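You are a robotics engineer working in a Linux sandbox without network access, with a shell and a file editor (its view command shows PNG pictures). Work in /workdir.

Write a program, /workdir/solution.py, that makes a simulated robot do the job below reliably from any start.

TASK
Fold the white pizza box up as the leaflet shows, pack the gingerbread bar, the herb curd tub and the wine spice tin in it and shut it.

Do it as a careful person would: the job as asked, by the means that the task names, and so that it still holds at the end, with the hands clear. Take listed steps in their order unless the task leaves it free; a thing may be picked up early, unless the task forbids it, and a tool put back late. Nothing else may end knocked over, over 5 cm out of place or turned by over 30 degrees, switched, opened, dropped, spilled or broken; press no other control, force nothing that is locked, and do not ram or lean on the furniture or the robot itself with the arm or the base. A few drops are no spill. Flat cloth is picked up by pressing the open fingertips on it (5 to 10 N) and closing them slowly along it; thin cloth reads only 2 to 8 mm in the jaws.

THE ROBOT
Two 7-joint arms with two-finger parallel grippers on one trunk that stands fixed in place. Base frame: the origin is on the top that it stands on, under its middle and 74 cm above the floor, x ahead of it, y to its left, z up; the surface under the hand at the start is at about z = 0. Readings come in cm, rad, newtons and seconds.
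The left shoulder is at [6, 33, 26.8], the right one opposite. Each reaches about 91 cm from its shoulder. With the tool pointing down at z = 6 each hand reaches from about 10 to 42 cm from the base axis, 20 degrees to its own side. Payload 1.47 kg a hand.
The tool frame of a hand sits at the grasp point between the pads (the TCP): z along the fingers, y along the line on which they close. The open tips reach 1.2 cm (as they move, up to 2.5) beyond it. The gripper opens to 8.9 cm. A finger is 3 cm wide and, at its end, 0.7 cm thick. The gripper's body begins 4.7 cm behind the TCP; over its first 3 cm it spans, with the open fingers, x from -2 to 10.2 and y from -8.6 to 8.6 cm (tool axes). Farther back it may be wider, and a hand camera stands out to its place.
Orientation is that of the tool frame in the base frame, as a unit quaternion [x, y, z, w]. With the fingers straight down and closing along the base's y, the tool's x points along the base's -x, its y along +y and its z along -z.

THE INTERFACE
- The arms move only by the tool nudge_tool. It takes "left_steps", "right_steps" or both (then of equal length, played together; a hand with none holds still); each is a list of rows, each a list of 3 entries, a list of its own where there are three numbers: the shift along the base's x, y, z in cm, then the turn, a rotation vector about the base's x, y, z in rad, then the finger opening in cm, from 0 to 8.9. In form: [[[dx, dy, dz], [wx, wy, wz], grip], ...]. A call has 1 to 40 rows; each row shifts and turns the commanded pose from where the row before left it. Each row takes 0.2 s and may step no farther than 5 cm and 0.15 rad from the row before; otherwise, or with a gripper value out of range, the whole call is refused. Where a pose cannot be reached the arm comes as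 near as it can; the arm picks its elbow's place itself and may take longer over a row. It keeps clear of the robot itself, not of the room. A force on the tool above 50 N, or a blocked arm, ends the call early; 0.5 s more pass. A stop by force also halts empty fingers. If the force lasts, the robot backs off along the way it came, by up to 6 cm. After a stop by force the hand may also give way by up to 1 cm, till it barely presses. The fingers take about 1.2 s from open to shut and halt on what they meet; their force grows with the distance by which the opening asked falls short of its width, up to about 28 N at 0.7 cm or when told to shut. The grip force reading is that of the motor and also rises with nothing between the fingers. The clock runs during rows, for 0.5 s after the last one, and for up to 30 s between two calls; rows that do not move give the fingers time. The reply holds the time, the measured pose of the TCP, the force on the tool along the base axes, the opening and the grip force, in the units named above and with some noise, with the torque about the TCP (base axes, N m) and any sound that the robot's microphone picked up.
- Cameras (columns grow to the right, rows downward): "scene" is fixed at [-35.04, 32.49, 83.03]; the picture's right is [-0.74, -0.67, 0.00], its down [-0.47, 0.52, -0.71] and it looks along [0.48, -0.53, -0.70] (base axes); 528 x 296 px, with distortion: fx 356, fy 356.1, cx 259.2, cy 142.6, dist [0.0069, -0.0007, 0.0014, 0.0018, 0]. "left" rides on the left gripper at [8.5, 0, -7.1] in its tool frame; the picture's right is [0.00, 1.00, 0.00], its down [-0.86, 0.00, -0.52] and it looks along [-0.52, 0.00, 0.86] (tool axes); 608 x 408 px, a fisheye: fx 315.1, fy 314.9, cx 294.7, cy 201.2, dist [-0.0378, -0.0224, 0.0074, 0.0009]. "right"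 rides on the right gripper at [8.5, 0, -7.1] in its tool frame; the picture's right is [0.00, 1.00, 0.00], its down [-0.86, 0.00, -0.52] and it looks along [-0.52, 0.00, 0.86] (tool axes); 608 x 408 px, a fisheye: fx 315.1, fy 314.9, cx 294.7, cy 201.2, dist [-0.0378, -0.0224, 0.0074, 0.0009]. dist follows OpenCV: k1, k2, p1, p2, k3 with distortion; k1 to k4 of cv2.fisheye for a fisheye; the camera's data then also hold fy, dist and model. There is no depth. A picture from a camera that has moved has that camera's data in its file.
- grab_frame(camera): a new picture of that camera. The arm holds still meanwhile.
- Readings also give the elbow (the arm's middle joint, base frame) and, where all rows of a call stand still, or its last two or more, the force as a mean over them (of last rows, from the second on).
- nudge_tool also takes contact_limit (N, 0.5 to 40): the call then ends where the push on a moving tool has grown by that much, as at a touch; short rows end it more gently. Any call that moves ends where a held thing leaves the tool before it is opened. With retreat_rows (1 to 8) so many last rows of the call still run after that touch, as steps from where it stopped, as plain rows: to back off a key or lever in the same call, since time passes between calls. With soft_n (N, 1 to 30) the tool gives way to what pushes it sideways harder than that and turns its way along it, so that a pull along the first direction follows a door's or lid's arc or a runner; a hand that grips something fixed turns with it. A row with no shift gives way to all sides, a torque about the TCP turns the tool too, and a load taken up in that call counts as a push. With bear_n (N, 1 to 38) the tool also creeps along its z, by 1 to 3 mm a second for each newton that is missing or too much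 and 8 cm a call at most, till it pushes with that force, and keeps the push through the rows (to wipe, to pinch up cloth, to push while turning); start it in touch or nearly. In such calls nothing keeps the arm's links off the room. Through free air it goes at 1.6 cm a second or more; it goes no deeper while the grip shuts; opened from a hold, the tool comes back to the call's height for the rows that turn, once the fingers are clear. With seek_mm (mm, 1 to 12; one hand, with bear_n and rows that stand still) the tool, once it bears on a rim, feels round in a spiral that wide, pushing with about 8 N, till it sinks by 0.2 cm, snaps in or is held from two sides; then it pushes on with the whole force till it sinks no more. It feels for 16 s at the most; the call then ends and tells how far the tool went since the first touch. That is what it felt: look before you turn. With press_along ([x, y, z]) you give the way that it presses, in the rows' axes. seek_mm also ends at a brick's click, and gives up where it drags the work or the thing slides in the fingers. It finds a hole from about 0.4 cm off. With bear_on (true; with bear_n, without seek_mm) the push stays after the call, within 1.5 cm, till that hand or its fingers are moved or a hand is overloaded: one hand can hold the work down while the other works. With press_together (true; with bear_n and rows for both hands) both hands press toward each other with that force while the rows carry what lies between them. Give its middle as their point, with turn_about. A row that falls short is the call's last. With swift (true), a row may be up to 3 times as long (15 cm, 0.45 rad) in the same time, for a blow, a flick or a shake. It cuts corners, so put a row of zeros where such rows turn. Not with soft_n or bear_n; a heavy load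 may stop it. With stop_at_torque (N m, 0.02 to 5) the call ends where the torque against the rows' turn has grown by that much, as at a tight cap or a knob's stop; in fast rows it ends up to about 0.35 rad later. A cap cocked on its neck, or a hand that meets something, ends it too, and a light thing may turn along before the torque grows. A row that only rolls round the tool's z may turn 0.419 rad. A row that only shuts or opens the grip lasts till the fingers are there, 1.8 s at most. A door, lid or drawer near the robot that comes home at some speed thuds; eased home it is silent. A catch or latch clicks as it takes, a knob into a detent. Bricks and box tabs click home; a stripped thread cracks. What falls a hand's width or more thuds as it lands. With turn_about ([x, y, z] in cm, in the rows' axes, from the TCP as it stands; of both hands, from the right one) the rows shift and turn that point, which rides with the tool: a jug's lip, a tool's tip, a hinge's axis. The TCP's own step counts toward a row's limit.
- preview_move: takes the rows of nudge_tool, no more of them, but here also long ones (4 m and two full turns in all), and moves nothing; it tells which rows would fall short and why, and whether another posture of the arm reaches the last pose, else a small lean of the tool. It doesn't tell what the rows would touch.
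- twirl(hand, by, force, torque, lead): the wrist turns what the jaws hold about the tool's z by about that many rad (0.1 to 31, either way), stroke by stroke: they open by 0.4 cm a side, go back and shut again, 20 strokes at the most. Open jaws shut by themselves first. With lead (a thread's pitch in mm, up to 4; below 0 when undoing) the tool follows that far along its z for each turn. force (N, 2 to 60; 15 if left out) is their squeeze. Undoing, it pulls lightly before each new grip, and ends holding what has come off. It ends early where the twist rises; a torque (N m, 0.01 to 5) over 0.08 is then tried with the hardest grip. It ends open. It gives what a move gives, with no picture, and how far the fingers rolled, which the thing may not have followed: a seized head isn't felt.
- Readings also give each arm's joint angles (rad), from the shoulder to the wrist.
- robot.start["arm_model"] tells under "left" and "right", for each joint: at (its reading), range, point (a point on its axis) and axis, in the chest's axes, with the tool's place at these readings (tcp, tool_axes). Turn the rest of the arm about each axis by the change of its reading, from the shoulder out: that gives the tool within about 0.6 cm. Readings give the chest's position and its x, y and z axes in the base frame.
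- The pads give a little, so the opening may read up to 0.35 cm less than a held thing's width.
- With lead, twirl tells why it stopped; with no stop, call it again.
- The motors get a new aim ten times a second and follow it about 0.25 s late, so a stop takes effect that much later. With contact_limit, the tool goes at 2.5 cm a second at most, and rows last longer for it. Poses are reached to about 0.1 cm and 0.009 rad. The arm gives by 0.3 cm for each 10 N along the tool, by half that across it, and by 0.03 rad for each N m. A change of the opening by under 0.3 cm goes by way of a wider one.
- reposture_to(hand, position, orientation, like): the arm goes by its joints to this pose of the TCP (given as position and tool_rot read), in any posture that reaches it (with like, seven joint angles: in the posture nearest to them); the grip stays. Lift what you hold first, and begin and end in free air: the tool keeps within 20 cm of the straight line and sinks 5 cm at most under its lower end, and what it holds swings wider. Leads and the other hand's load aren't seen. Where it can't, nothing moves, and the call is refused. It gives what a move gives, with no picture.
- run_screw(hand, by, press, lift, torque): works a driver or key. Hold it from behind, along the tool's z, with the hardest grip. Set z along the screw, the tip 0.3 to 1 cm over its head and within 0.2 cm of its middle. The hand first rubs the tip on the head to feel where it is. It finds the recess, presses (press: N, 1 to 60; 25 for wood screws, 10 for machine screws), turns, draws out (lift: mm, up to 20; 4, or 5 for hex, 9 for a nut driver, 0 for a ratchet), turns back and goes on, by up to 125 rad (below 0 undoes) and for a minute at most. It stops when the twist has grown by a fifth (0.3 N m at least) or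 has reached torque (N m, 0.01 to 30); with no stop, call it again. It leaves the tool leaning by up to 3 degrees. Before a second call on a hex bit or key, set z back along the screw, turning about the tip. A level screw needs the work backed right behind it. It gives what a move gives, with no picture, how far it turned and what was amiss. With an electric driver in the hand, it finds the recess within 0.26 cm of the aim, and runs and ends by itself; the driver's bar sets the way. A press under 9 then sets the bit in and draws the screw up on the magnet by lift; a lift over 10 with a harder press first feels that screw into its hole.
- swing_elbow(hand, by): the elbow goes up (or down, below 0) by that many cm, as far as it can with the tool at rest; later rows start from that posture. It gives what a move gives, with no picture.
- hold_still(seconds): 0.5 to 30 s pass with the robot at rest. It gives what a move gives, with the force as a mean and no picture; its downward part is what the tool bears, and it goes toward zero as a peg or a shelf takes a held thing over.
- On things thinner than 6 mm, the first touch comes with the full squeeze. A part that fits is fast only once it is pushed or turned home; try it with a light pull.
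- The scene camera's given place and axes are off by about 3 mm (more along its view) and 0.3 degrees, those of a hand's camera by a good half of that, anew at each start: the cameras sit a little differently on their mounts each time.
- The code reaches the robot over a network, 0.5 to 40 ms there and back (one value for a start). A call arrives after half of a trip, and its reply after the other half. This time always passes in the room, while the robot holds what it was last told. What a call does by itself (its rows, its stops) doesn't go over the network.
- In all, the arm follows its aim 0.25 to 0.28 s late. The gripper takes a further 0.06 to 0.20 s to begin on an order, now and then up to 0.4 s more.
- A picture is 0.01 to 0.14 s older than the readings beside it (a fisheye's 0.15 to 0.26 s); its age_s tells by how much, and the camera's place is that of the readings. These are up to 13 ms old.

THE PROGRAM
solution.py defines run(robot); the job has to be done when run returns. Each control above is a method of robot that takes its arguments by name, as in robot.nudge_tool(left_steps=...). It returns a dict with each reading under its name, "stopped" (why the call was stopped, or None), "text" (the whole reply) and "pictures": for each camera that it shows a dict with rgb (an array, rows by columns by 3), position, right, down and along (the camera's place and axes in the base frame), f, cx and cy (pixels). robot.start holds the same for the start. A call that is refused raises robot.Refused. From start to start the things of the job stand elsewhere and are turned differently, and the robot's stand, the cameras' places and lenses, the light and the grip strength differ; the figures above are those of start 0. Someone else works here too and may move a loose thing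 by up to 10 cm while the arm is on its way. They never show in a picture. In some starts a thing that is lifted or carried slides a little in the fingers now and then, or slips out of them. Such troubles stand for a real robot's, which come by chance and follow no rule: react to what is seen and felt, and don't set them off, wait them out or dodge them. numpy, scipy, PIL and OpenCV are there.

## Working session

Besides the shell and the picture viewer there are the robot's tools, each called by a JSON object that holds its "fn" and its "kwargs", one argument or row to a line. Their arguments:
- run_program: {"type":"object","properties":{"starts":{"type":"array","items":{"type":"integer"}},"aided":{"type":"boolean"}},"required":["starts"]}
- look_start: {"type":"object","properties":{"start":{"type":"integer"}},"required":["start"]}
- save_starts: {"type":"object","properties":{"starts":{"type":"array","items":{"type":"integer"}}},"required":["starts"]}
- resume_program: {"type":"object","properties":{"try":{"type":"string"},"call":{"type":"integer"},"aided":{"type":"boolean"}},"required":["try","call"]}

Start 0 reads:
time_s: 0.0
left_position: [45.78, -6.74, 21.13]
left_tool_rot: [0.0, 1.0, 0.0, 0.0]
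left_ft_force: [0.0, 0.3, 0.4]
left_torque: [0.04, 0.01, 0.04]
left_width: 8.87
left_grasp_force: 0.0
left_joint angles: [0.606, 0.326, 0.208, 1.676, -0.073, 1.147, -2.309]
left_elbow: [17.11, 23.8, 52.96]
right_position: [36.48, -44.19, 31.13]
right_tool_rot: [0.0, 1.0, 0.0, 0.001]
right_ft_force: [1.1, -0.4, 0.1]
right_torque: [0.01, -0.04, 0.0]
right_width: 8.86
right_grasp_force: 0.2
right_joint angles: [-0.92, -0.595, 0.428, 2.285, 0.239, 1.412, 2.545]
right_elbow: [0.21, -21.84, 53.68]
chest position: [-0.01, -0.01, 26.78]
chest axes: [[1.0, 0.0, 0.0], [0.0, 1.0, 0.0], [0.0, 0.0, 1.0]]
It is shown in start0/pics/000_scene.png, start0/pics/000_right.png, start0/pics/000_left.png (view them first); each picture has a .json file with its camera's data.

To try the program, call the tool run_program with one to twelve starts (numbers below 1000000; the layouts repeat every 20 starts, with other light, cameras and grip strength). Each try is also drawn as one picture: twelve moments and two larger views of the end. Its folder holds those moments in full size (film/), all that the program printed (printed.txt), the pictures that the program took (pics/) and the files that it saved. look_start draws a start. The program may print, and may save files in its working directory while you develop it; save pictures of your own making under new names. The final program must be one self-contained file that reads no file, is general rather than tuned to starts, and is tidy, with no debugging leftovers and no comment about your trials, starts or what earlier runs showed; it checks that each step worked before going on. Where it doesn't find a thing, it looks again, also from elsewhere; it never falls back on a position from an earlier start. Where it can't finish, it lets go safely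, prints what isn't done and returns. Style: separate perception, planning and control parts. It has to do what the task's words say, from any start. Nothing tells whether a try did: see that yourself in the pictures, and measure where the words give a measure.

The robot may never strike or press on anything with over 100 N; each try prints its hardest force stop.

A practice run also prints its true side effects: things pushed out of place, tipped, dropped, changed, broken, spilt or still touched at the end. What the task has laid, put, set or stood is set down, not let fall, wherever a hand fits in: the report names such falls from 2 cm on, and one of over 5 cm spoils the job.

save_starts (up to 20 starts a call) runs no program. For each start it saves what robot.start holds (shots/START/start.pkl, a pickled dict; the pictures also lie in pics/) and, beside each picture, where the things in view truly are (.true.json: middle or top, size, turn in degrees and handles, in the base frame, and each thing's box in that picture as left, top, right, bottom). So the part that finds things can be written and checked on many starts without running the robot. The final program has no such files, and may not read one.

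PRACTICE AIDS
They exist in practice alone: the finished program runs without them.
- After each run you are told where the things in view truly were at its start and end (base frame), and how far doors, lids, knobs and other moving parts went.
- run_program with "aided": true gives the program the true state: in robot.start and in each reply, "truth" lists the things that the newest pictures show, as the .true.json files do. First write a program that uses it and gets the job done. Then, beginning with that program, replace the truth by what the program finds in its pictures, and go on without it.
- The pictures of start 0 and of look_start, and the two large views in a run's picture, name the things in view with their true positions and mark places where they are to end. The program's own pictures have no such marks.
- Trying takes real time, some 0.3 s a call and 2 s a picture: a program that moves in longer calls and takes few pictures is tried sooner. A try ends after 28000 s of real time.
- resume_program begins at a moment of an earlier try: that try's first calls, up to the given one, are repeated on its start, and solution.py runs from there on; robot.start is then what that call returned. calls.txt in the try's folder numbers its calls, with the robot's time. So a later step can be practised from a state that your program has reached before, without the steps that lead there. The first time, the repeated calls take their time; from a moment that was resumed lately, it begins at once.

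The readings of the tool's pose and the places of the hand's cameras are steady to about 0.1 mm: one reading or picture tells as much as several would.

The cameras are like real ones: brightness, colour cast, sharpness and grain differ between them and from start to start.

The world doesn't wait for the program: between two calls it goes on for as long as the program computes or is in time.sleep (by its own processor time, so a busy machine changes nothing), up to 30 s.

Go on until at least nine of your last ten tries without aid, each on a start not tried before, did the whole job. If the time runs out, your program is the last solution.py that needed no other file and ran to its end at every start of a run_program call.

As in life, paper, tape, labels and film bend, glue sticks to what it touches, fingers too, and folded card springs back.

```bash
cd /workdir; ls -laR . | head -50; cat start0/pics/*.json; nproc; free -g; python3 -c "import cv2, scipy, numpy, sys; print(cv2.__version__, scipy.__version__, numpy.__version__, sys.version)"
```

```text
.:
total 16
drwxr-xr-x  4 agent agent 4096 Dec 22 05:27 .
drwxr-xr-x 22 root  root  4096 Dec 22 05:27 ..
drwxr-xr-x  2 agent agent 4096 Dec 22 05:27 pics
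drwxr-xr-x  3 agent agent 4096 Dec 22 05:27 start0

./pics:
total 8
drwxr-xr-x 2 agent agent 4096 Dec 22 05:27 .
drwxr-xr-x 4 agent agent 4096 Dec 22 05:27 ..

./start0:
total 12
drwxr-xr-x 3 agent agent 4096 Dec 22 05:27 .
drwxr-xr-x 4 agent agent 4096 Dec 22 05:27 ..
drwxr-xr-x 2 agent agent 4096 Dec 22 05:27 pics

./start0/pics:
total 892
drwxr-xr-x 2 agent agent   4096 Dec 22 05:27 .
drwxr-xr-x 3 agent agent   4096 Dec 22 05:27 ..
-rw-r--r-- 1 agent agent    267 Jan  1  1970 000_left.json
-rw-r--r-- 1 agent agent 329037 Jan  1  1970 000_left.png
-rw-r--r-- 1 agent agent    269 Jan  1  1970 000_right.json
-rw-r--r-- 1 agent agent 328008 Jan  1  1970 000_right.png
-rw-r--r-- 1 agent agent    273 Jan  1  1970 000_scene.json
-rw-r--r-- 1 agent agent 225545 Jan  1  1970 000_scene.png
{"position": [37.42, -6.72, 28.31], "right": [0.0013, 1.0, 0.0011], "down": [0.8565, -0.0017, 0.516], "along": [0.516, 0.0003, -0.8565], "f": 315.1, "cx": 294.7, "cy": 201.2, "fy": 314.9, "dist": [-0.0378, -0.0224, 0.0074, 0.0009], "model": "fisheye", "age_s": 0.195}{"position": [28.01, -44.11, 38.19], "right": [0.0011, 1.0, 0.0019], "down": [0.8559, -0.0019, 0.5171], "along": [0.5171, 0.001, -0.8559], "f": 315.1, "cx": 294.7, "cy": 201.2, "fy": 314.9, "dist": [-0.0378, -0.0224, 0.0074, 0.0009], "model": "fisheye", "age_s": 0.219}{"position": [-35.04, 32.49, 83.03], "right": [-0.7388, -0.674, 0.0], "down": [-0.474, 0.5196, -0.7109], "along": [0.4791, -0.5252, -0.7033], "f": 356.0, "cx": 259.2, "cy": 142.6, "fy": 356.1, "dist": [0.0069, -0.0007, 0.0014, 0.0018, 0], "model": "radial", "age_s": 0.069}2
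               total        used        free      shared  buff/cache   available
Mem:               3           0           3           0           0           3
Swap:              0           0           0
4.12.0 1.16.1 2.3.5 3.13.15 (main, Aug  5 2026, 12:25:43) [GCC 15.3.0]
```

View /workdir/start0/pics/000_scene.png

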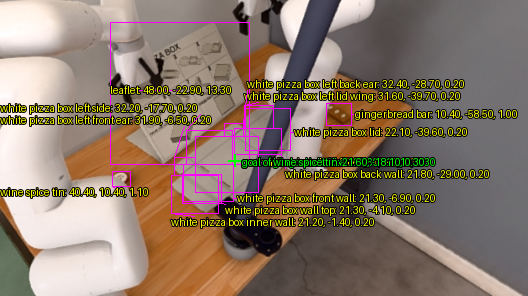

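View /workdir/start0/pics/000_right.png

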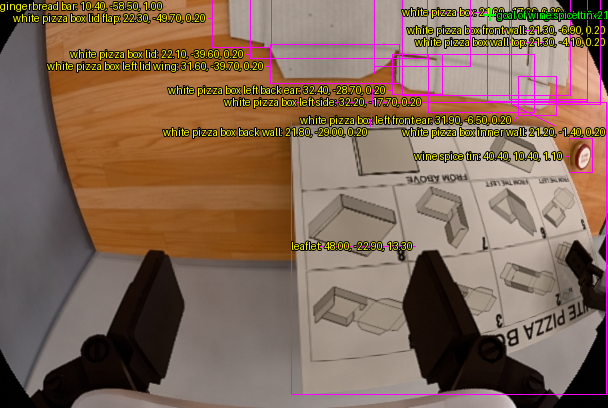

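View /workdir/start0/pics/000_left.png

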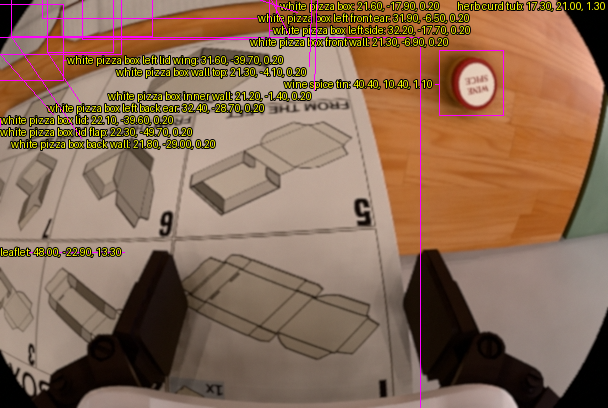

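{"fn": "save_starts", "kwargs": {
  "starts": [0,1,2,3,4,5,6,7,8,9,10,11,12,13,14,15,16,17,18,19]
}}

```text
shots/0: start.pkl, pics/000_scene.true.json, pics/000_right.true.json, pics/000_left.true.json
shots/1: start.pkl, pics/000_scene.true.json, pics/000_right.true.json, pics/000_left.true.json
shots/2: start.pkl, pics/000_scene.true.json, pics/000_right.true.json, pics/000_left.true.json
shots/3: start.pkl, pics/000_scene.true.json, pics/000_right.true.json, pics/000_left.true.json
shots/4: start.pkl, pics/000_scene.true.json, pics/000_right.true.json, pics/000_left.true.json
shots/5: start.pkl, pics/000_scene.true.json, pics/000_right.true.json, pics/000_left.true.json
shots/6: start.pkl, pics/000_scene.true.json, pics/000_right.true.json, pics/000_left.true.json
shots/7: start.pkl, pics/000_scene.true.json, pics/000_right.true.json, pics/000_left.true.json
shots/8: start.pkl, pics/000_scene.true.json, pics/000_right.true.json, pics/000_left.true.json
shots/9: start.pkl, pics/000_scene.true.json, pics/000_right.true.json, pics/000_left.true.json
shots/10: start.pkl, pics/000_scene.true.json, pics/000_right.true.json, pics/000_left.true.json
shots/11: start.pkl, pics/000_scene.true.json, pics/000_right.true.json, pics/000_left.true.json
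shots/12: start.pkl, pics/000_scene.true.json, pics/000_right.true.json, pics/000_left.true.json
shots/13: start.pkl, pics/000_scene.true.json, pics/000_right.true.json, pics/000_left.true.json
shots/14: start.pkl, pics/000_scene.true.json, pics/000_right.true.json, pics/000_left.true.json
shots/15: start.pkl, pics/000_scene.true.json, pics/000_right.true.json, pics/000_left.true.json
shots/16: start.pkl, pics/000_scene.true.json, pics/000_right.true.json, pics/000_left.true.json
shots/17: start.pkl, pics/000_scene.true.json, pics/000_right.true.json, pics/000_left.true.json
shots/18: start.pkl, pics/000_scene.true.json, pics/000_right.true.json, pics/000_left.true.json
shots/19: start.pkl, pics/000_scene.true.json, pics/000_right.true.json, pics/000_left.true.json
```

```bash
cd /workdir; ls -R shots/0; cat shots/0/pics/000_scene.true.json; echo; python3 -c "
import pickle
d=pickle.load(open('shots/0/start.pkl','rb'))
for k,v in d.items():
    if k=='pictures':
        for c,p in v.items(): print(c,{a:(b if a!='rgb' else b.shape) for a,b in p.items()})
    else: print(k,':',v)
"
```

```text
shots/0:
pics
start.pkl

shots/0/pics:
000_left.json
000_left.png
000_left.true.json
000_right.json
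000_right.png
000_right.true.json
000_scene.json
000_scene.png
000_scene.true.json
{"time_s": 0.0, "things": [{"name": "white pizza box", "centre": [21.6, -17.9, 0.2], "size": [16.3, 17.3, 0.3], "yaw": -179.0, "tilt": 0, "foot_top_z": [0.0, 0.3], "box": [195, 136, 258, 192]}, {"name": "gingerbread bar", "centre": [10.4, -58.5, 1.0], "size": [10.0, 4.5, 2.0], "yaw": 171.0, "tilt": 0, "foot_top_z": [0.0, 2.0], "box": [326, 103, 351, 125]}, {"name": "white pizza box inside", "top": [21.6, -18.1, 0.3], "size": [13.6, 13.6], "yaw": -179.0}, {"name": "herb curd tub", "centre": [17.3, 21.0, 1.3], "size": [5.5, 5.5, 2.5], "yaw": 82.0, "tilt": 0, "foot_top_z": [0.0, 2.5]}, {"name": "wine spice tin", "centre": [40.4, 10.4, 1.1], "size": [5.3, 5.3, 2.2], "yaw": -72.0, "tilt": 0, "foot_top_z": [0.0, 2.2], "box": [112, 171, 130, 186]}, {"name": "leaflet", "centre": [48.0, -22.9, 13.3], "size": [42.0, 19.3, 26.5], "yaw": -86.0, "tilt": 0, "foot_top_z": [0.0, 26.5], "box": [110, 22, 249, 164]}, {"name": "white pizza box left front ear", "centre": [31.9, -6.5, 0.2], "handles": [[30.9, -4.2, 0.2]], "moves": "turns", "axis": [1.0, 0.02, 0.0], "pivot": [32.0, -9.4, 0.2], "now": -0.0, "shut_open": [90.0, 0.0], "box": [174, 157, 195, 175]}, {"name": "white pizza box left side", "centre": [32.2, -17.7, 0.2], "moves": "turns", "axis": [0.02, -1.0, 0.0], "pivot": [29.7, -17.8, 0.2], "now": 0.0, "shut_open": [90.0, 0.0], "box": [186, 130, 232, 164]}, {"name": "white pizza box left lid wing", "centre": [31.6, -39.7, 0.2], "handles": [[33.0, -40.7, 0.2]], "moves": "turns", "axis": [0.02, -1.0, 0.0], "pivot": [29.8, -39.4, 0.2], "now": 0.0, "shut_open": [90.0, 0.0], "box": [244, 105, 273, 128]}, {"name": "white pizza box front wall", "centre": [21.3, -6.9, 0.2], "moves": "turns", "axis": [1.0, 0.02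, 0.0], "pivot": [21.4, -9.3, 0.2], "now": -0.0, "shut_open": [90.0, 0.0], "box": [183, 164, 233, 201]}, {"name": "white pizza box wall top", "centre": [21.3, -4.1, 0.2], "moves": "turns", "axis": [1.0, 0.02, 0.0], "pivot": [21.3, -4.5, 0.2], "now": -0.0, "shut_open": [90.0, 0.0], "box": [182, 174, 221, 203]}, {"name": "white pizza box inner wall", "centre": [21.2, -1.4, 0.2], "handles": [[21.2, 0.1, 0.2]], "moves": "turns", "axis": [1.0, 0.02, 0.0], "pivot": [21.3, -3.8, 0.2], "now": 0.0, "shut_open": [90.0, 0.0], "box": [171, 175, 218, 213]}, {"name": "white pizza box left back ear", "centre": [32.4, -28.7, 0.2], "handles": [[31.5, -30.8, 0.2]], "moves": "turns", "axis": [-1.0, -0.02, 0.0], "pivot": [32.4, -26.0, 0.2], "now": 0.0, "shut_open": [90.0, 0.0], "box": [224, 123, 243, 136]}, {"name": "white pizza box lid", "centre": [22.1, -39.6, 0.2], "moves": "turns", "axis": [-1.0, -0.02, 0.0], "pivot": [21.9, -31.4, 0.2], "now": 0.0, "shut_open": [90.0, 0.0], "box": [245, 108, 290, 150]}, {"name": "white pizza box lid flap", "centre": [22.3, -49.7, 0.2], "handles": [[22.3, -50.9, 0.2]], "moves": "turns", "axis": [-1.0, -0.02, 0.0], "pivot": [22.3, -47.7, 0.2], "now": 0.0, "shut_open": [90.0, 0.0]}, {"name": "white pizza box back wall", "centre": [21.8, -29.0, 0.2], "moves": "turns", "axis": [-1.0, -0.02, 0.0], "pivot": [21.8, -26.6, 0.2], "now": -0.0, "shut_open": [90.0, 0.0], "box": [234, 128, 281, 154]}]}
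stopped : None
text : time_s: 0.0
left_position: [45.78, -6.74, 21.13]
left_tool_rot: [0.0, 1.0, 0.0, 0.0]
left_ft_force: [0.0, 0.3, 0.4]
left_torque: [0.04, 0.01, 0.04]
left_width: 8.87
left_grasp_force: 0.0
left_joint angles: [0.606, 0.326, 0.208, 1.676, -0.073, 1.147, -2.309]
left_elbow: [17.11, 23.8, 52.96]
right_position: [36.48, -44.19, 31.13]
right_tool_rot: [0.0, 1.0, 0.0, 0.001]
right_ft_force: [1.1, -0.4, 0.1]
right_torque: [0.01, -0.04, 0.0]
right_width: 8.86
right_grasp_force: 0.2
right_joint angles: [-0.92, -0.595, 0.428, 2.285, 0.239, 1.412, 2.545]
right_elbow: [0.21, -21.84, 53.68]
chest position: [-0.01, -0.01, 26.78]
chest axes: [[1.0, 0.0, 0.0], [0.0, 1.0, 0.0], [0.0, 0.0, 1.0]]
time_s : 0.0
left_position : [45.78, -6.74, 21.13]
left_tool_rot : [0.0, 1.0, 0.0, 0.0]
left_ft_force : [0.0, 0.3, 0.4]
left_torque : [0.04, 0.01, 0.04]
left_width : 8.87
left_grasp_force : 0.0
left_joint angles : [0.606, 0.326, 0.208, 1.676, -0.073, 1.147, -2.309]
left_elbow : [17.11, 23.8, 52.96]
right_position : [36.48, -44.19, 31.13]
right_tool_rot : [0.0, 1.0, 0.0, 0.001]
right_ft_force : [1.1, -0.4, 0.1]
right_torque : [0.01, -0.04, 0.0]
right_width : 8.86
right_grasp_force : 0.2
right_joint angles : [-0.92, -0.595, 0.428, 2.285, 0.239, 1.412, 2.545]
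right_elbow : [0.21, -21.84, 53.68]
chest position : [-0.01, -0.01, 26.78]
chest axes : [[1.0, 0.0, 0.0], [0.0, 1.0, 0.0], [0.0, 0.0, 1.0]]
scene {'position': array([-35.04,  32.49,  83.03]), 'right': array([-0.7388, -0.674 ,  0.    ]), 'down': array([-0.474 ,  0.5196, -0.7109]), 'along': array([ 0.4791, -0.5252, -0.7033]), 'f': 356.0, 'cx': 259.2, 'cy': 142.6, 'fy': 356.1, 'dist': array([ 0.0069, -0.0007,  0.0014,  0.0018,  0.    ]), 'model': 'radial', 'age_s': 0.069, 'rgb': (296, 528, 3)}
right {'position': array([ 28.01, -44.11,  38.19]), 'right': array([0.0011, 1.    , 0.0019]), 'down': array([ 0.8559, -0.0019,  0.5171]), 'along': array([ 0.5171,  0.001 , -0.8559]), 'f': 315.1, 'cx': 294.7, 'cy': 201.2, 'fy': 314.9, 'dist': array([-0.0378, -0.0224,  0.0074,  0.0009]), 'model': 'fisheye', 'age_s': 0.219, 'rgb': (408, 608, 3)}
left {'position': array([37.42, -6.72, 28.31]), 'right': array([0.0013, 1.    , 0.0011]), 'down': array([ 0.8565, -0.0017,  0.516 ]), 'along': array([ 5.160e-01,  3.000e-04, -8.565e-01]), 'f': 315.1, 'cx': 294.7, 'cy': 201.2, 'fy': 314.9, 'dist': array([-0.0378, -0.0224,  0.0074,  0.0009]), 'model': 'fisheye', 'age_s': 0.195, 'rgb': (408, 608, 3)}
arm_model : {'left': {'at': [0.60598, 0.3269, 0.20752, 1.67587, -0.07261, 1.14616, -2.3089], 'range': [[-3.05433, 3.05433], [-2.02458, 2.05949], [-3.05433, 3.05433], [-0.05236, 3.15905], [-3.05433, 3.05433], [-1.65806, 3.10669], [-3.05433, 3.05433]], 'point': [[6.0, 33.0, 0.0], [6.0, 33.0, 0.0], [13.73, 27.64, 27.75], [17.12, 23.98, 26.1], [40.68, -1.08, 19.04], [40.68, -1.08, 19.04], [45.79, -6.71, 9.34]], 'axis': [[0.0, 0.0, -1.0], [0.5696, 0.8219, 0.0], [-0.264, 0.1829, -0.947], [0.7177, 0.6932, -0.0662], [-0.6131, 0.6741, 0.4119], [0.7398, 0.6729, 0.0], [0.0, 0.0, 1.0]], 'slides': [False, False, False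, False, False, False, False], 'tcp': [45.79, -6.71, -5.64], 'tool_axes': [[-1.0, 0.0, 0.0], [0.0, 1.0, 0.0], [0.0, 0.0, -1.0]]}, 'right': {'at': [-0.91926, -0.59428, 0.42778, 2.28499, 0.23859, 1.41197, 2.54486], 'range': [[-3.05433, 3.05433], [-2.02458, 2.05949], [-3.05433, 3.05433], [-0.05236, 3.15905], [-3.05433, 3.05433], [-1.65806, 3.10669], [-3.05433, 3.05433]], 'point': [[6.0, -33.0, 0.0], [6.0, -33.0, 0.0], [-3.95, -19.95, 24.28], [0.18, -21.78, 26.95], [30.17, -39.93, 28.99], [30.17, -39.93, 28.99], [36.47, -44.2, 19.3]], 'axis': [[0.0, 0.0, 1.0], [0.7952, 0.6063, 0.0], [-0.3395, 0.4453, 0.8285], [0.5152, 0.825, -0.2323], [0.8171, -0.5546, -0.1577], [0.5618, 0.8273, 0.0012], [0.0011, 0.0007, -1.0]], 'slides': [False, False, False, False, False, False, False], 'tcp': [36.49, -44.19, 4.32], 'tool_axes': [[-1.0, -0.0003, -0.0011], [-0.0003, 1.0, 0.0007], [0.0011, 0.0007, -1.0]]}}
```

```bash
cd /workdir; mkdir -p tmp; cat > tmp/overview.py <<'E'
import json,pickle,numpy as np,cv2
for s in range(20):
    T={}
    for c in ('scene','left','right'):
        for t in json.load(open(f'shots/{s}/pics/000_{c}.true.json'))['things']:
            T[t['name']]=t
    d=pickle.load(open(f'shots/{s}/start.pkl','rb'))
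    print('==',s,d['left_position'],d['right_position'],d['pictures']['scene']['position'], d['chest position'])
    for n,t in T.items():
        if 'size' in t: print('   ',n,t.get('centre',t.get('top')),t['size'],t['yaw'])
    print('   ',[n.replace('white pizza box ','') for n,t in T.items() if 'size' not in t])
ims=[cv2.imread(f'shots/{s}/pics/000_scene.png') for s in range(20)]
for k in range(2):
    a=ims[k*10:k*10+10]+[np.zeros_like(ims[0])]*2
    cv2.imwrite(f'tmp/ov{k}.png',np.vstack([np.hstack(a[i*3:i*3+3]) for i in range(4)]))
E
python3 tmp/overview.py
```

```text
== 0 [45.78, -6.74, 21.13] [36.48, -44.19, 31.13] [-35.04  32.49  83.03] [-0.01, -0.01, 26.78]
    white pizza box [21.6, -17.9, 0.2] [16.3, 17.3, 0.3] -179.0
    gingerbread bar [10.4, -58.5, 1.0] [10.0, 4.5, 2.0] 171.0
    white pizza box inside [21.6, -18.1, 0.3] [13.6, 13.6] -179.0
    herb curd tub [17.3, 21.0, 1.3] [5.5, 5.5, 2.5] 82.0
    wine spice tin [40.4, 10.4, 1.1] [5.3, 5.3, 2.2] -72.0
    leaflet [48.0, -22.9, 13.3] [42.0, 19.3, 26.5] -86.0
    ['left front ear', 'left side', 'left lid wing', 'front wall', 'wall top', 'inner wall', 'left back ear', 'lid', 'lid flap', 'back wall']
== 1 [45.99, 5.1, 25.36] [38.79, -25.22, 30.71] [ -6.69  -0.77 103.44] [-0.01, 0.0, 26.81]
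    white pizza box [16.6, -8.4, 0.2] [16.3, 17.3, 0.3] -174.0
    gingerbread bar [33.4, -47.8, 1.0] [10.0, 4.5, 2.0] 51.0
    white pizza box inside [16.7, -8.6, 0.3] [13.6, 13.6] -174.0
    herb curd tub [19.0, 18.1, 1.3] [5.5, 5.5, 2.5] 158.0
    wine spice tin [33.4, 19.9, 1.1] [5.3, 5.3, 2.2] -19.0
    leaflet [49.8, -11.4, 13.3] [42.0, 19.3, 26.5] -93.0
    ['left front ear', 'left lid wing', 'left back ear', 'left side', 'lid', 'back wall', 'lid flap', 'front wall', 'wall top', 'inner wall']
== 2 [46.19, -3.06, 27.89] [42.38, -46.87, 31.8] [ -8.37   0.92 109.35] [-0.01, -0.0, 26.8]
    white pizza box [17.8, -14.2, 0.2] [16.3, 17.3, 0.3] 142.0
    gingerbread bar [11.6, -58.3, 1.0] [10.0, 4.5, 2.0] -127.0
    white pizza box inside [17.7, -14.3, 0.3] [13.6, 13.6] 142.0
    herb curd tub [2.7, 11.5, 1.3] [5.5, 5.5, 2.5] 141.0
    wine spice tin [28.0, 12.2, 1.1] [5.3, 5.3, 2.2] 5.0
    leaflet [46.0, -11.0, 13.3] [42.0, 19.3, 26.5] -96.0
    ['left front ear', 'inner wall', 'wall top', 'front wall', 'left side', 'right front ear', 'left back ear', 'left lid wing']
== 3 [42.41, 28.04, 23.97] [38.62, -6.47, 29.42] [ -7.3   20.04 103.26] [0.01, 0.01, 26.8]
    white pizza box [15.5, 2.5, 0.2] [16.3, 17.3, 0.3] 175.0
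    gingerbread bar [37.1, -32.1, 1.0] [10.0, 4.5, 2.0] 88.0
    white pizza box inside [15.4, 2.3, 0.3] [13.6, 13.6] 175.0
    herb curd tub [19.5, 32.9, 1.3] [5.5, 5.5, 2.5] 161.0
    wine spice tin [31.3, 21.9, 1.1] [5.3, 5.3, 2.2] -53.0
    leaflet [49.0, 5.0, 13.3] [42.0, 19.3, 26.5] -87.0
    ['left front ear', 'left back ear', 'left side', 'left lid wing', 'inner wall', 'wall top', 'back wall', 'front wall', 'lid']
== 4 [46.27, -0.26, 29.03] [30.2, -41.06, 26.21] [ -1.71  12.53 112.22] [0.01, 0.01, 26.79]
    white pizza box [13.2, -13.2, 0.2] [16.3, 17.3, 0.3] 178.0
    gingerbread bar [29.8, -64.7, 1.0] [10.0, 4.5, 2.0] 64.0
    white pizza box inside [13.1, -13.4, 0.3] [13.6, 13.6] 178.0
    herb curd tub [1.7, 12.2, 1.3] [5.5, 5.5, 2.5] -158.0
    wine spice tin [10.8, 18.5, 1.1] [5.3, 5.3, 2.2] -90.0
    leaflet [43.6, -30.7, 13.3] [42.0, 19.3, 26.5] -108.0
    ['left lid wing', 'left back ear', 'lid flap', 'lid', 'back wall', 'left front ear', 'right lid wing', 'left side', 'right back ear', 'wall top']
== 5 [38.14, 8.89, 33.07] [42.0, -26.75, 29.17] [-13.65 -12.59 115.94] [0.0, -0.0, 26.81]
    white pizza box [20.0, -6.4, 0.2] [16.3, 17.3, 0.3] 177.0
    gingerbread bar [27.7, -54.2, 1.0] [10.0, 4.5, 2.0] -88.0
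    white pizza box inside [20.0, -6.5, 0.3] [13.6, 13.6] 177.0
    herb curd tub [-0.4, 14.7, 1.3] [5.5, 5.5, 2.5] 71.0
    wine spice tin [19.2, 34.8, 1.1] [5.3, 5.3, 2.2] 53.0
    leaflet [44.9, -22.3, 13.3] [42.0, 19.3, 26.5] -83.0
    ['left lid wing', 'left back ear', 'left front ear', 'left side', 'lid', 'inner wall', 'wall top', 'front wall', 'back wall', 'lid flap']
== 6 [46.07, 44.55, 23.3] [39.03, -3.21, 30.59] [ -8.41  -7.94 104.87] [-0.01, -0.01, 26.8]
    white pizza box [21.2, 4.0, 0.2] [16.3, 17.3, 0.3] -175.0
    gingerbread bar [21.7, -33.9, 1.0] [10.0, 4.5, 2.0] -2.0
    white pizza box inside [21.2, 3.8, 0.3] [13.6, 13.6] -175.0
    herb curd tub [23.3, 29.7, 1.3] [5.5, 5.5, 2.5] 98.0
    wine spice tin [29.3, 38.3, 1.1] [5.3, 5.3, 2.2] -86.0
    leaflet [49.1, -4.3, 13.3] [42.0, 19.3, 26.5] -91.0
    ['left back ear', 'left side', 'left lid wing', 'back wall', 'left front ear', 'lid', 'front wall', 'right back ear', 'wall top', 'lid flap']
== 7 [38.66, -6.36, 31.89] [40.22, -49.87, 26.73] [-19.56  11.82 137.62] [-0.01, 0.0, 26.8]
    white pizza box [16.3, -14.4, 0.2] [16.3, 17.3, 0.3] 170.0
    gingerbread bar [29.8, -62.7, 1.0] [10.0, 4.5, 2.0] 36.0
    white pizza box inside [16.3, -14.6, 0.3] [13.6, 13.6] 170.0
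    herb curd tub [34.8, 9.8, 1.3] [5.5, 5.5, 2.5] -58.0
    wine spice tin [10.7, 13.0, 1.1] [5.3, 5.3, 2.2] -13.0
    leaflet [48.4, -19.9, 13.3] [42.0, 19.3, 26.5] -93.0
    ['left front ear', 'left lid wing', 'left side', 'front wall', 'wall top', 'inner wall', 'left back ear', 'lid flap', 'lid', 'back wall']
== 8 [38.81, -5.15, 29.31] [42.76, -47.73, 27.9] [-13.35  39.43  78.27] [-0.0, -0.01, 26.82]
    white pizza box [10.6, -14.9, 0.2] [16.3, 17.3, 0.3] -175.0
    gingerbread bar [16.3, -57.3, 1.0] [10.0, 4.5, 2.0] -49.0
    white pizza box inside [10.6, -15.1, 0.3] [13.6, 13.6] -175.0
    herb curd tub [24.3, 17.0, 1.3] [5.5, 5.5, 2.5] -111.0
    wine spice tin [29.6, 6.4, 1.1] [5.3, 5.3, 2.2] -75.0
    leaflet [40.7, -24.7, 13.3] [42.0, 19.3, 26.5] -93.0
    ['left front ear', 'left side', 'left lid wing', 'left back ear', 'lid flap', 'front wall', 'wall top', 'inner wall', 'lid']
== 9 [45.76, -6.91, 27.57] [41.72, -49.38, 32.71] [-30.36  30.46  85.61] [0.0, -0.01, 26.8]
    white pizza box [15.9, -10.3, 0.2] [16.3, 17.3, 0.3] -173.0
    gingerbread bar [3.0, -48.8, 1.0] [10.0, 4.5, 2.0] -140.0
    white pizza box inside [15.9, -10.5, 0.3] [13.6, 13.6] -173.0
    herb curd tub [0.4, 10.0, 1.3] [5.5, 5.5, 2.5] 58.0
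    wine spice tin [19.6, 19.0, 1.1] [5.3, 5.3, 2.2] 92.0
    leaflet [42.3, -13.8, 13.3] [42.0, 19.3, 26.5] -92.0
    ['left side', 'left back ear', 'left front ear', 'left lid wing', 'lid flap', 'back wall', 'front wall', 'wall top', 'lid', 'inner wall']
== 10 [41.86, 19.75, 31.7] [36.89, -13.18, 31.94] [-25.01 -22.09 106.23] [0.02, -0.0, 26.82]
    white pizza box [15.3, 4.6, 0.2] [16.3, 17.3, 0.3] -177.0
    gingerbread bar [8.5, -56.4, 1.0] [10.0, 4.5, 2.0] -122.0
    white pizza box inside [15.3, 4.4, 0.3] [13.6, 13.6] -177.0
    herb curd tub [21.8, 33.5, 1.3] [5.5, 5.5, 2.5] 17.0
    wine spice tin [35.4, 23.0, 1.1] [5.3, 5.3, 2.2] 66.0
    leaflet [41.2, -22.7, 13.3] [42.0, 19.3, 26.5] -105.0
    ['left lid wing', 'left back ear', 'left front ear', 'lid', 'left side', 'back wall', 'lid flap', 'wall top', 'inner wall', 'front wall']
== 11 [46.18, -3.09, 27.35] [40.52, -51.58, 34.16] [-47.2   57.54  96.74] [0.01, -0.0, 26.8]
    white pizza box [18.3, -12.9, 0.2] [16.3, 17.3, 0.3] 165.0
    gingerbread bar [13.7, -58.9, 1.0] [10.0, 4.5, 2.0] 37.0
    white pizza box inside [18.2, -13.1, 0.3] [13.6, 13.6] 165.0
    herb curd tub [24.3, 19.4, 1.3] [5.5, 5.5, 2.5] 50.0
    wine spice tin [7.1, 9.4, 1.1] [5.3, 5.3, 2.2] 8.0
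    leaflet [45.9, -15.6, 13.3] [42.0, 19.3, 26.5] -98.0
    ['left front ear', 'left side', 'inner wall', 'wall top', 'front wall', 'left back ear', 'left lid wing', 'right front ear']
== 12 [46.28, -0.52, 32.72] [39.93, -42.25, 32.01] [ -6.68   2.65 104.76] [0.01, -0.01, 26.81]
    white pizza box [15.7, -13.1, 0.2] [16.3, 17.3, 0.3] -170.0
    gingerbread bar [19.6, -63.2, 1.0] [10.0, 4.5, 2.0] 105.0
    white pizza box inside [15.7, -13.2, 0.3] [13.6, 13.6] -170.0
    herb curd tub [11.2, 11.8, 1.3] [5.5, 5.5, 2.5] -131.0
    wine spice tin [39.7, 9.8, 1.1] [5.3, 5.3, 2.2] 177.0
    leaflet [48.0, -26.2, 13.3] [42.0, 19.3, 26.5] -90.0
    ['left lid wing', 'lid flap', 'lid', 'left front ear', 'left back ear', 'left side', 'back wall', 'right lid wing']
== 13 [45.72, 44.9, 26.12] [49.67, -1.53, 32.99] [-12.33   2.38 108.03] [0.01, 0.01, 26.8]
    white pizza box [19.1, 12.8, 0.2] [16.3, 17.3, 0.3] -179.0
    gingerbread bar [31.0, -40.8, 1.0] [10.0, 4.5, 2.0] -171.0
    white pizza box inside [19.1, 12.7, 0.3] [13.6, 13.6] -179.0
    herb curd tub [17.6, 39.6, 1.3] [5.5, 5.5, 2.5] 80.0
    wine spice tin [44.2, 27.9, 1.1] [5.3, 5.3, 2.2] -83.0
    leaflet [46.5, -6.1, 13.3] [42.0, 19.3, 26.5] -85.0
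    ['left front ear', 'left back ear', 'left lid wing', 'inner wall', 'left side', 'wall top', 'front wall', 'back wall']
== 14 [46.02, -4.9, 27.1] [31.8, -44.56, 28.83] [-18.08   4.76 111.42] [0.01, 0.02, 26.81]
    white pizza box [19.8, -13.2, 0.2] [16.3, 17.3, 0.3] 169.0
    gingerbread bar [6.9, -63.0, 1.0] [10.0, 4.5, 2.0] 144.0
    white pizza box inside [19.8, -13.4, 0.3] [13.6, 13.6] 169.0
    herb curd tub [15.8, 15.4, 1.3] [5.5, 5.5, 2.5] 174.0
    wine spice tin [33.8, 22.9, 1.1] [5.3, 5.3, 2.2] -142.0
    leaflet [46.7, -8.8, 13.3] [42.0, 19.3, 26.5] -80.0
    ['left front ear', 'left lid wing', 'left side', 'lid flap', 'left back ear', 'lid', 'wall top', 'front wall', 'inner wall', 'back wall']
== 15 [46.24, -1.64, 32.99] [36.5, -54.34, 23.2] [-20.85  41.67  75.89] [-0.0, -0.01, 26.79]
    white pizza box [12.1, -15.9, 0.2] [16.3, 17.3, 0.3] -177.0
    gingerbread bar [24.1, -55.1, 1.0] [10.0, 4.5, 2.0] 142.0
    white pizza box inside [12.1, -16.1, 0.3] [13.6, 13.6] -177.0
    herb curd tub [24.0, 20.5, 1.3] [5.5, 5.5, 2.5] 103.0
    wine spice tin [23.3, 12.0, 1.1] [5.3, 5.3, 2.2] -163.0
    leaflet [42.8, -24.2, 13.3] [42.0, 19.3, 26.5] -85.0
    ['left lid wing', 'lid flap', 'lid', 'left back ear', 'left front ear', 'left side', 'back wall', 'right lid wing']
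== 16 [38.52, 51.21, 28.74] [45.61, 7.87, 26.64] [ -9.09  -0.72 102.9 ] [0.0, 0.01, 26.79]
    white pizza box [14.2, 15.1, 0.2] [16.3, 17.3, 0.3] 163.0
    gingerbread bar [16.2, -23.5, 1.0] [10.0, 4.5, 2.0] 6.0
    white pizza box inside [14.2, 14.9, 0.3] [13.6, 13.6] 163.0
    herb curd tub [38.8, 29.8, 1.3] [5.5, 5.5, 2.5] -42.0
    wine spice tin [29.6, 45.1, 1.1] [5.3, 5.3, 2.2] 87.0
    leaflet [43.5, 0.2, 13.3] [42.0, 19.3, 26.5] -103.0
    ['left side', 'left front ear', 'left back ear', 'inner wall', 'wall top', 'left lid wing', 'front wall', 'back wall']
== 17 [34.32, 31.07, 34.1] [46.21, -2.13, 24.97] [ -3.99  -2.08 101.3 ] [-0.01, 0.0, 26.8]
    white pizza box [21.7, 3.0, 0.2] [16.3, 17.3, 0.3] 161.0
    gingerbread bar [20.9, -34.7, 1.0] [10.0, 4.5, 2.0] -160.0
    white pizza box inside [21.6, 2.9, 0.3] [13.6, 13.6] 161.0
    herb curd tub [20.2, 30.1, 1.3] [5.5, 5.5, 2.5] -141.0
    wine spice tin [36.3, 32.5, 1.1] [5.3, 5.3, 2.2] 21.0
    leaflet [47.4, -6.3, 13.3] [42.0, 19.3, 26.5] -92.0
    ['left side', 'left front ear', 'left back ear', 'front wall', 'wall top', 'inner wall', 'back wall', 'left lid wing', 'right front ear', 'lid']
== 18 [45.07, 44.57, 29.57] [39.16, 0.18, 23.92] [ -9.1  -9.  110.5] [-0.01, 0.02, 26.81]
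    white pizza box [20.0, 7.0, 0.2] [16.3, 17.3, 0.3] 174.0
    gingerbread bar [37.8, -39.9, 1.0] [10.0, 4.5, 2.0] 103.0
    white pizza box inside [20.0, 6.9, 0.3] [13.6, 13.6] 174.0
    herb curd tub [28.0, 43.2, 1.3] [5.5, 5.5, 2.5] 167.0
    wine spice tin [23.1, 32.3, 1.1] [5.3, 5.3, 2.2] -30.0
    leaflet [45.4, -3.9, 13.3] [42.0, 19.3, 26.5] -84.0
    ['left side', 'left back ear', 'left front ear', 'left lid wing', 'back wall', 'front wall', 'lid', 'wall top', 'inner wall', 'right side']
== 19 [46.27, 0.1, 31.28] [41.7, -48.66, 24.92] [-14.51  33.2   89.3 ] [-0.02, 0.01, 26.81]
    white pizza box [18.1, -10.5, 0.2] [16.3, 17.3, 0.3] -172.0
    gingerbread bar [17.9, -55.7, 1.0] [10.0, 4.5, 2.0] -16.0
    white pizza box inside [18.1, -10.6, 0.3] [13.6, 13.6] -172.0
    herb curd tub [15.7, 18.2, 1.3] [5.5, 5.5, 2.5] -135.0
    wine spice tin [38.1, 0.9, 1.1] [5.3, 5.3, 2.2] 36.0
    leaflet [44.3, -26.9, 13.3] [42.0, 19.3, 26.5] -97.0
    ['lid flap', 'left lid wing', 'lid', 'left front ear', 'left side', 'left back ear', 'right lid wing', 'back wall', 'front wall', 'wall top']
```

View /workdir/tmp/ov0.png

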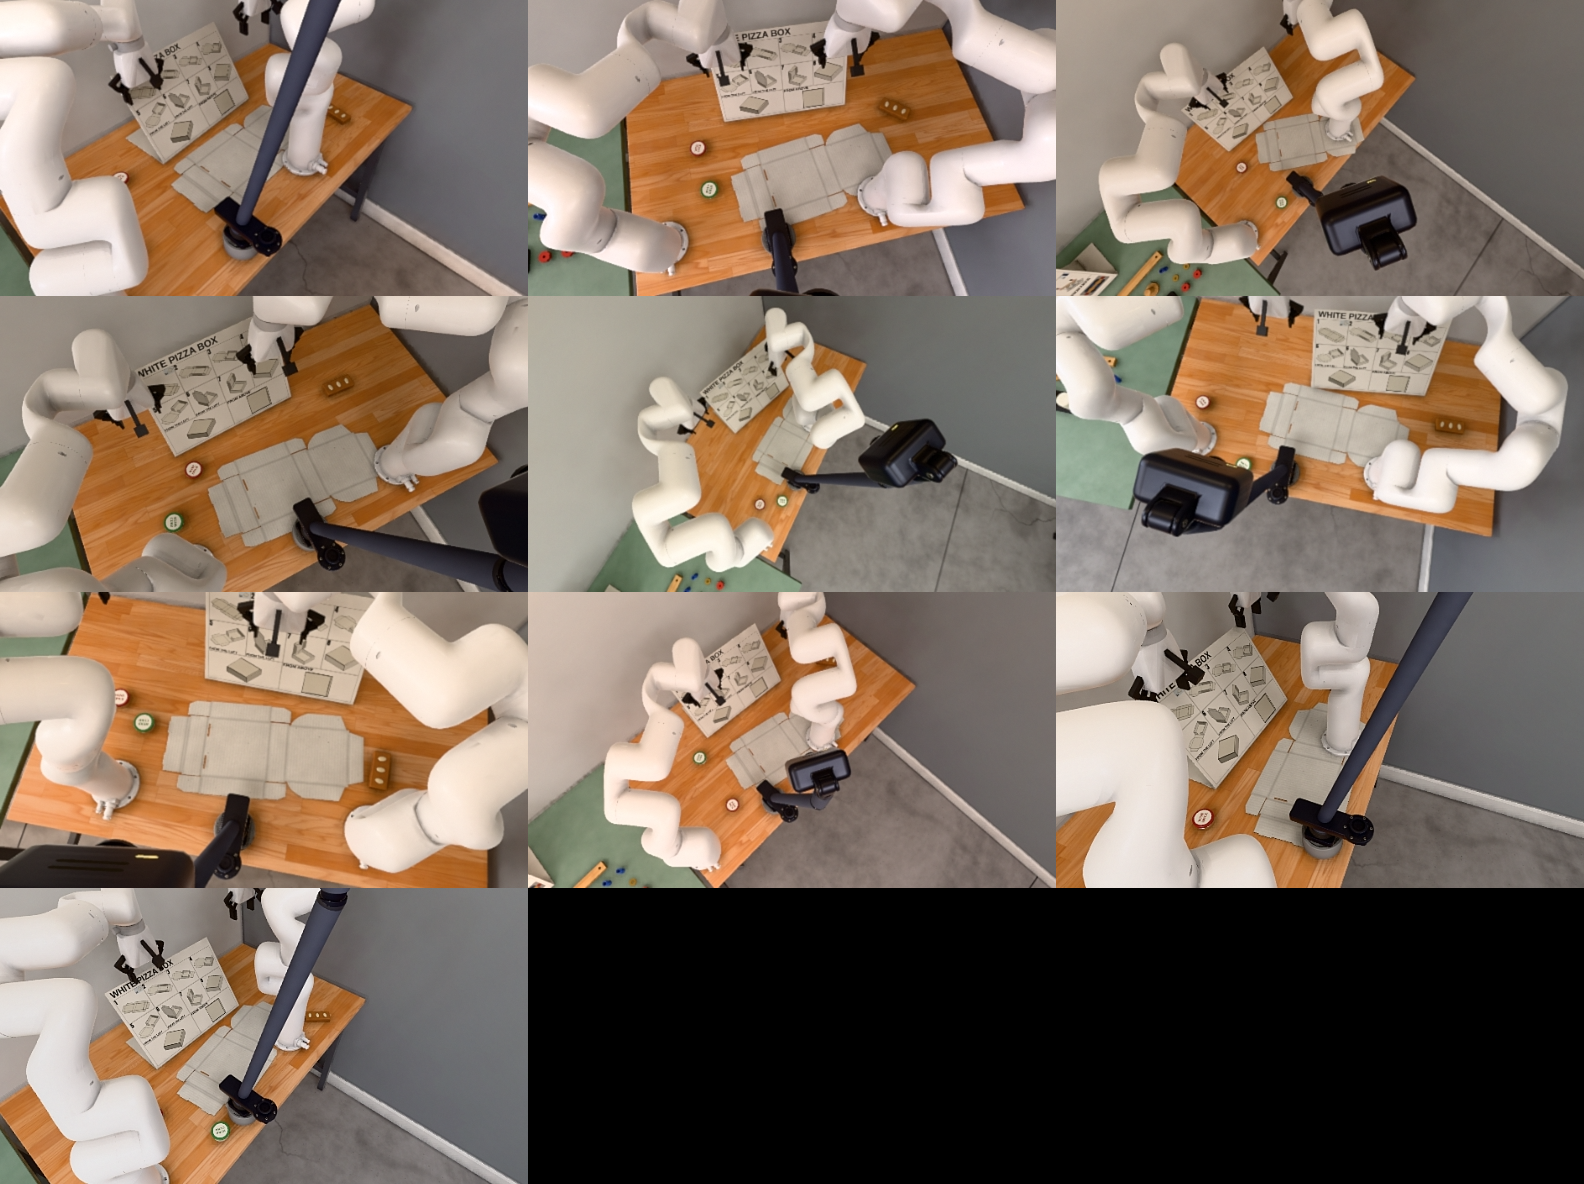

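View /workdir/tmp/ov1.png

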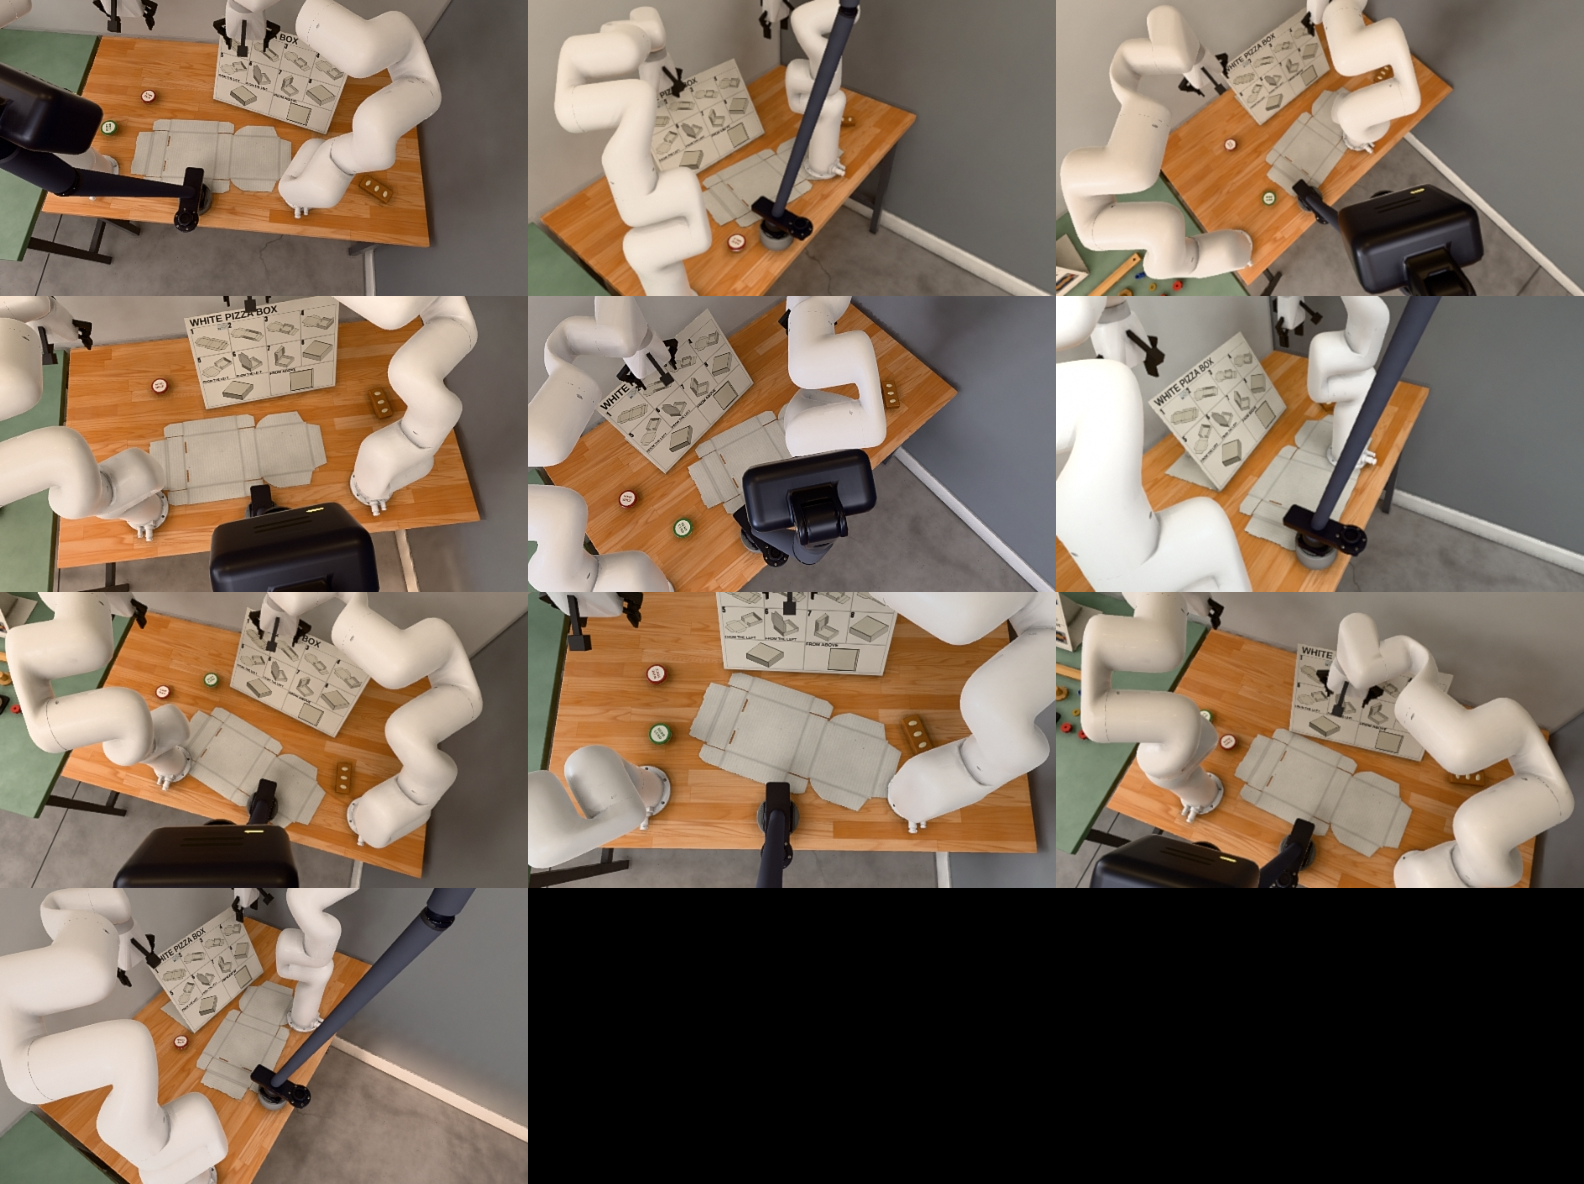

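```bash
cd /workdir; python3 - <<'E'
import json
for s in (6,18,2,4):
  T={}
  for c in ('scene','left','right'):
    for t in json.load(open(f'shots/{s}/pics/000_{c}.true.json'))['things']:
        T[t['name']]=t
  import numpy as np
  b=T['white pizza box']; a=np.radians(b['yaw']); R=np.array([[np.cos(a),-np.sin(a),0],[np.sin(a),np.cos(a),0],[0,0,1]])
  print(s)
  for n,t in T.items():
    if 'pivot' in t:
        f=lambda p: np.round(R.T@(np.array(p)-np.array(b['centre'])*[1,1,0]),1)
        print('  ',n[16:],f(t['centre']),'piv',f(t['pivot']),np.round(R.T@t['axis'],1),[f(h) for h in t.get('handles',[])], t['shut_open'])
E
```

```text
6
   left back ear [-10.6  11.    0.2] piv [-10.6   8.3   0.2] [1. 0. 0.] [array([-9.6, 13.1,  0.2])] [90.0, 0.0]
   left side [-10.5   0.    0.2] piv [-8.1  0.   0.2] [-0.  1.  0.] [] [90.0, 0.0]
   left lid wing [-9.6 21.9  0.2] piv [-7.7 21.7  0.2] [-0.  1.  0.] [array([-10.9,  23. ,   0.2])] [90.0, 0.0]
   back wall [-0.  11.1  0.2] piv [-0.   8.7  0.2] [1. 0. 0.] [] [90.0, 0.0]
   left front ear [-10.5 -11.2   0.2] piv [-10.6  -8.3   0.2] [-1. -0.  0.] [array([ -9.5, -13.5,   0.2])] [90.0, 0.0]
   lid [-0.1 21.7  0.2] piv [-0.  13.5  0.2] [1. 0. 0.] [] [90.0, 0.0]
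   front wall [  0.  -11.    0.2] piv [ 0.  -8.6  0.2] [-1. -0.  0.] [] [90.0, 0.0]
   right back ear [10.5 11.1  0.2] piv [10.6  8.4  0.2] [1. 0. 0.] [array([10.1, 13.2,  0.2])] [90.0, 0.0]
   wall top [  0.1 -13.8   0.2] piv [  0.  -13.5   0.2] [-1. -0.  0.] [] [90.0, 0.0]
   lid flap [-0.1 31.7  0.2] piv [-0.1 29.8  0.2] [1. 0. 0.] [array([-0.1, 32.9,  0.2])] [90.0, 0.0]
18
   left side [-10.6  -0.1   0.2] piv [-8.2 -0.2  0.2] [-0.  1.  0.] [] [90.0, 0.0]
   left back ear [-10.7  10.8   0.2] piv [-10.7   8.2   0.2] [1. 0. 0.] [array([-9.7, 13. ,  0.2])] [90.0, 0.0]
   left front ear [-10.5 -11.4   0.2] piv [-10.6  -8.5   0.2] [-1. -0.  0.] [array([ -9.5, -13.7,   0.2])] [90.0, 0.0]
   left lid wing [-9.7 21.8  0.2] piv [-7.9 21.5  0.2] [-0.  1.  0.] [array([-11.2,  22.9,   0.2])] [90.0, 0.0]
   back wall [-0.2 11.   0.2] piv [-0.1  8.6  0.2] [1. 0. 0.] [] [90.0, 0.0]
   front wall [  0.1 -11.2   0.2] piv [ 0.  -8.7  0.2] [-1. -0.  0.] [] [90.0, 0.0]
   lid [-0.3 21.6  0.2] piv [-0.1 13.4  0.2] [1. 0. 0.] [] [90.0, 0.0]
   wall top [  0.1 -13.9   0.2] piv [  0.1 -13.5   0.2] [-1. -0.  0.] [] [90.0, 0.0]
   inner wall [  0.1 -16.6   0.2] piv [  0.1 -14.2   0.2] [-1. -0.  0.] [array([  0.1, -18.1,   0.2])] [90.0, 0.0]
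   right side [10.6  0.   0.2] piv [8.1 0.1 0.2] [ 0. -1.  0.] [] [90.0, 0.0]
2
   left front ear [-10.5 -11.2   0.2] piv [-10.6  -8.4   0.2] [-1. -0.  0.] [array([ -9.5, -13.5,   0.2])] [90.0, 0.0]
   inner wall [  0.1 -16.5   0.2] piv [  0.  -14.2   0.2] [-1. -0.  0.] [array([  0.1, -18.1,   0.2])] [90.0, 0.0]
   wall top [  0.  -13.8   0.2] piv [  0.1 -13.5   0.2] [-1. -0.  0.] [] [90.0, 0.0]
   front wall [  0.1 -11.1   0.2] piv [ 0.1 -8.7  0.2] [-1. -0.  0.] [] [90.0, 0.0]
   left side [-10.5   0.    0.2] piv [-8.1 -0.   0.2] [-0.  1.  0.] [] [90.0, 0.0]
   right front ear [ 10.7 -11.2   0.2] piv [10.7 -8.3  0.2] [-1. -0.  0.] [array([ 10.2, -13.5,   0.2])] [90.0, 0.0]
   left back ear [-10.6  10.9   0.2] piv [-10.7   8.3   0.2] [1. 0. 0.] [array([-9.6, 13.1,  0.2])] [90.0, 0.0]
   left lid wing [-9.6 21.9  0.2] piv [-7.7 21.6  0.2] [-0.  1.  0.] [array([-11. ,  23. ,   0.2])] [90.0, 0.0]
4
   left lid wing [-9.5 22.   0.2] piv [-7.7 21.6  0.2] [0. 1. 0.] [array([-10.8,  23. ,   0.2])] [90.0, 0.0]
   left back ear [-10.5  11.    0.2] piv [-10.6   8.3   0.2] [ 1. -0.  0.] [array([-9.6, 13.1,  0.2])] [90.0, 0.0]
   lid flap [ 0.1 31.7  0.2] piv [ 0.1 29.7  0.2] [ 1. -0.  0.] [array([ 0.1, 32.9,  0.2])] [90.0, 0.0]
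   lid [ 0.  21.6  0.2] piv [ 0.  13.5  0.2] [ 1. -0.  0.] [] [90.0, 0.0]
   back wall [ 0.  11.1  0.2] piv [0.1 8.7 0.2] [ 1. -0.  0.] [] [90.0, 0.0]
   left front ear [-10.5 -11.3   0.2] piv [-10.6  -8.3   0.2] [-1.  0.  0.] [array([ -9.5, -13.5,   0.2])] [90.0, 0.0]
   right lid wing [ 9.6 21.9  0.2] piv [ 7.7 21.7  0.2] [-0. -1.  0.] [array([11. , 23. ,  0.2])] [90.0, 0.0]
   left side [-10.5   0.    0.2] piv [-8.1  0.   0.2] [0. 1. 0.] [] [90.0, 0.0]
   right back ear [10.6 11.   0.2] piv [10.7  8.3  0.2] [ 1. -0.  0.] [array([10.2, 13.1,  0.2])] [90.0, 0.0]
   wall top [  0.1 -13.8   0.2] piv [  0.1 -13.5   0.2] [-1.  0.  0.] [] [90.0, 0.0]
```

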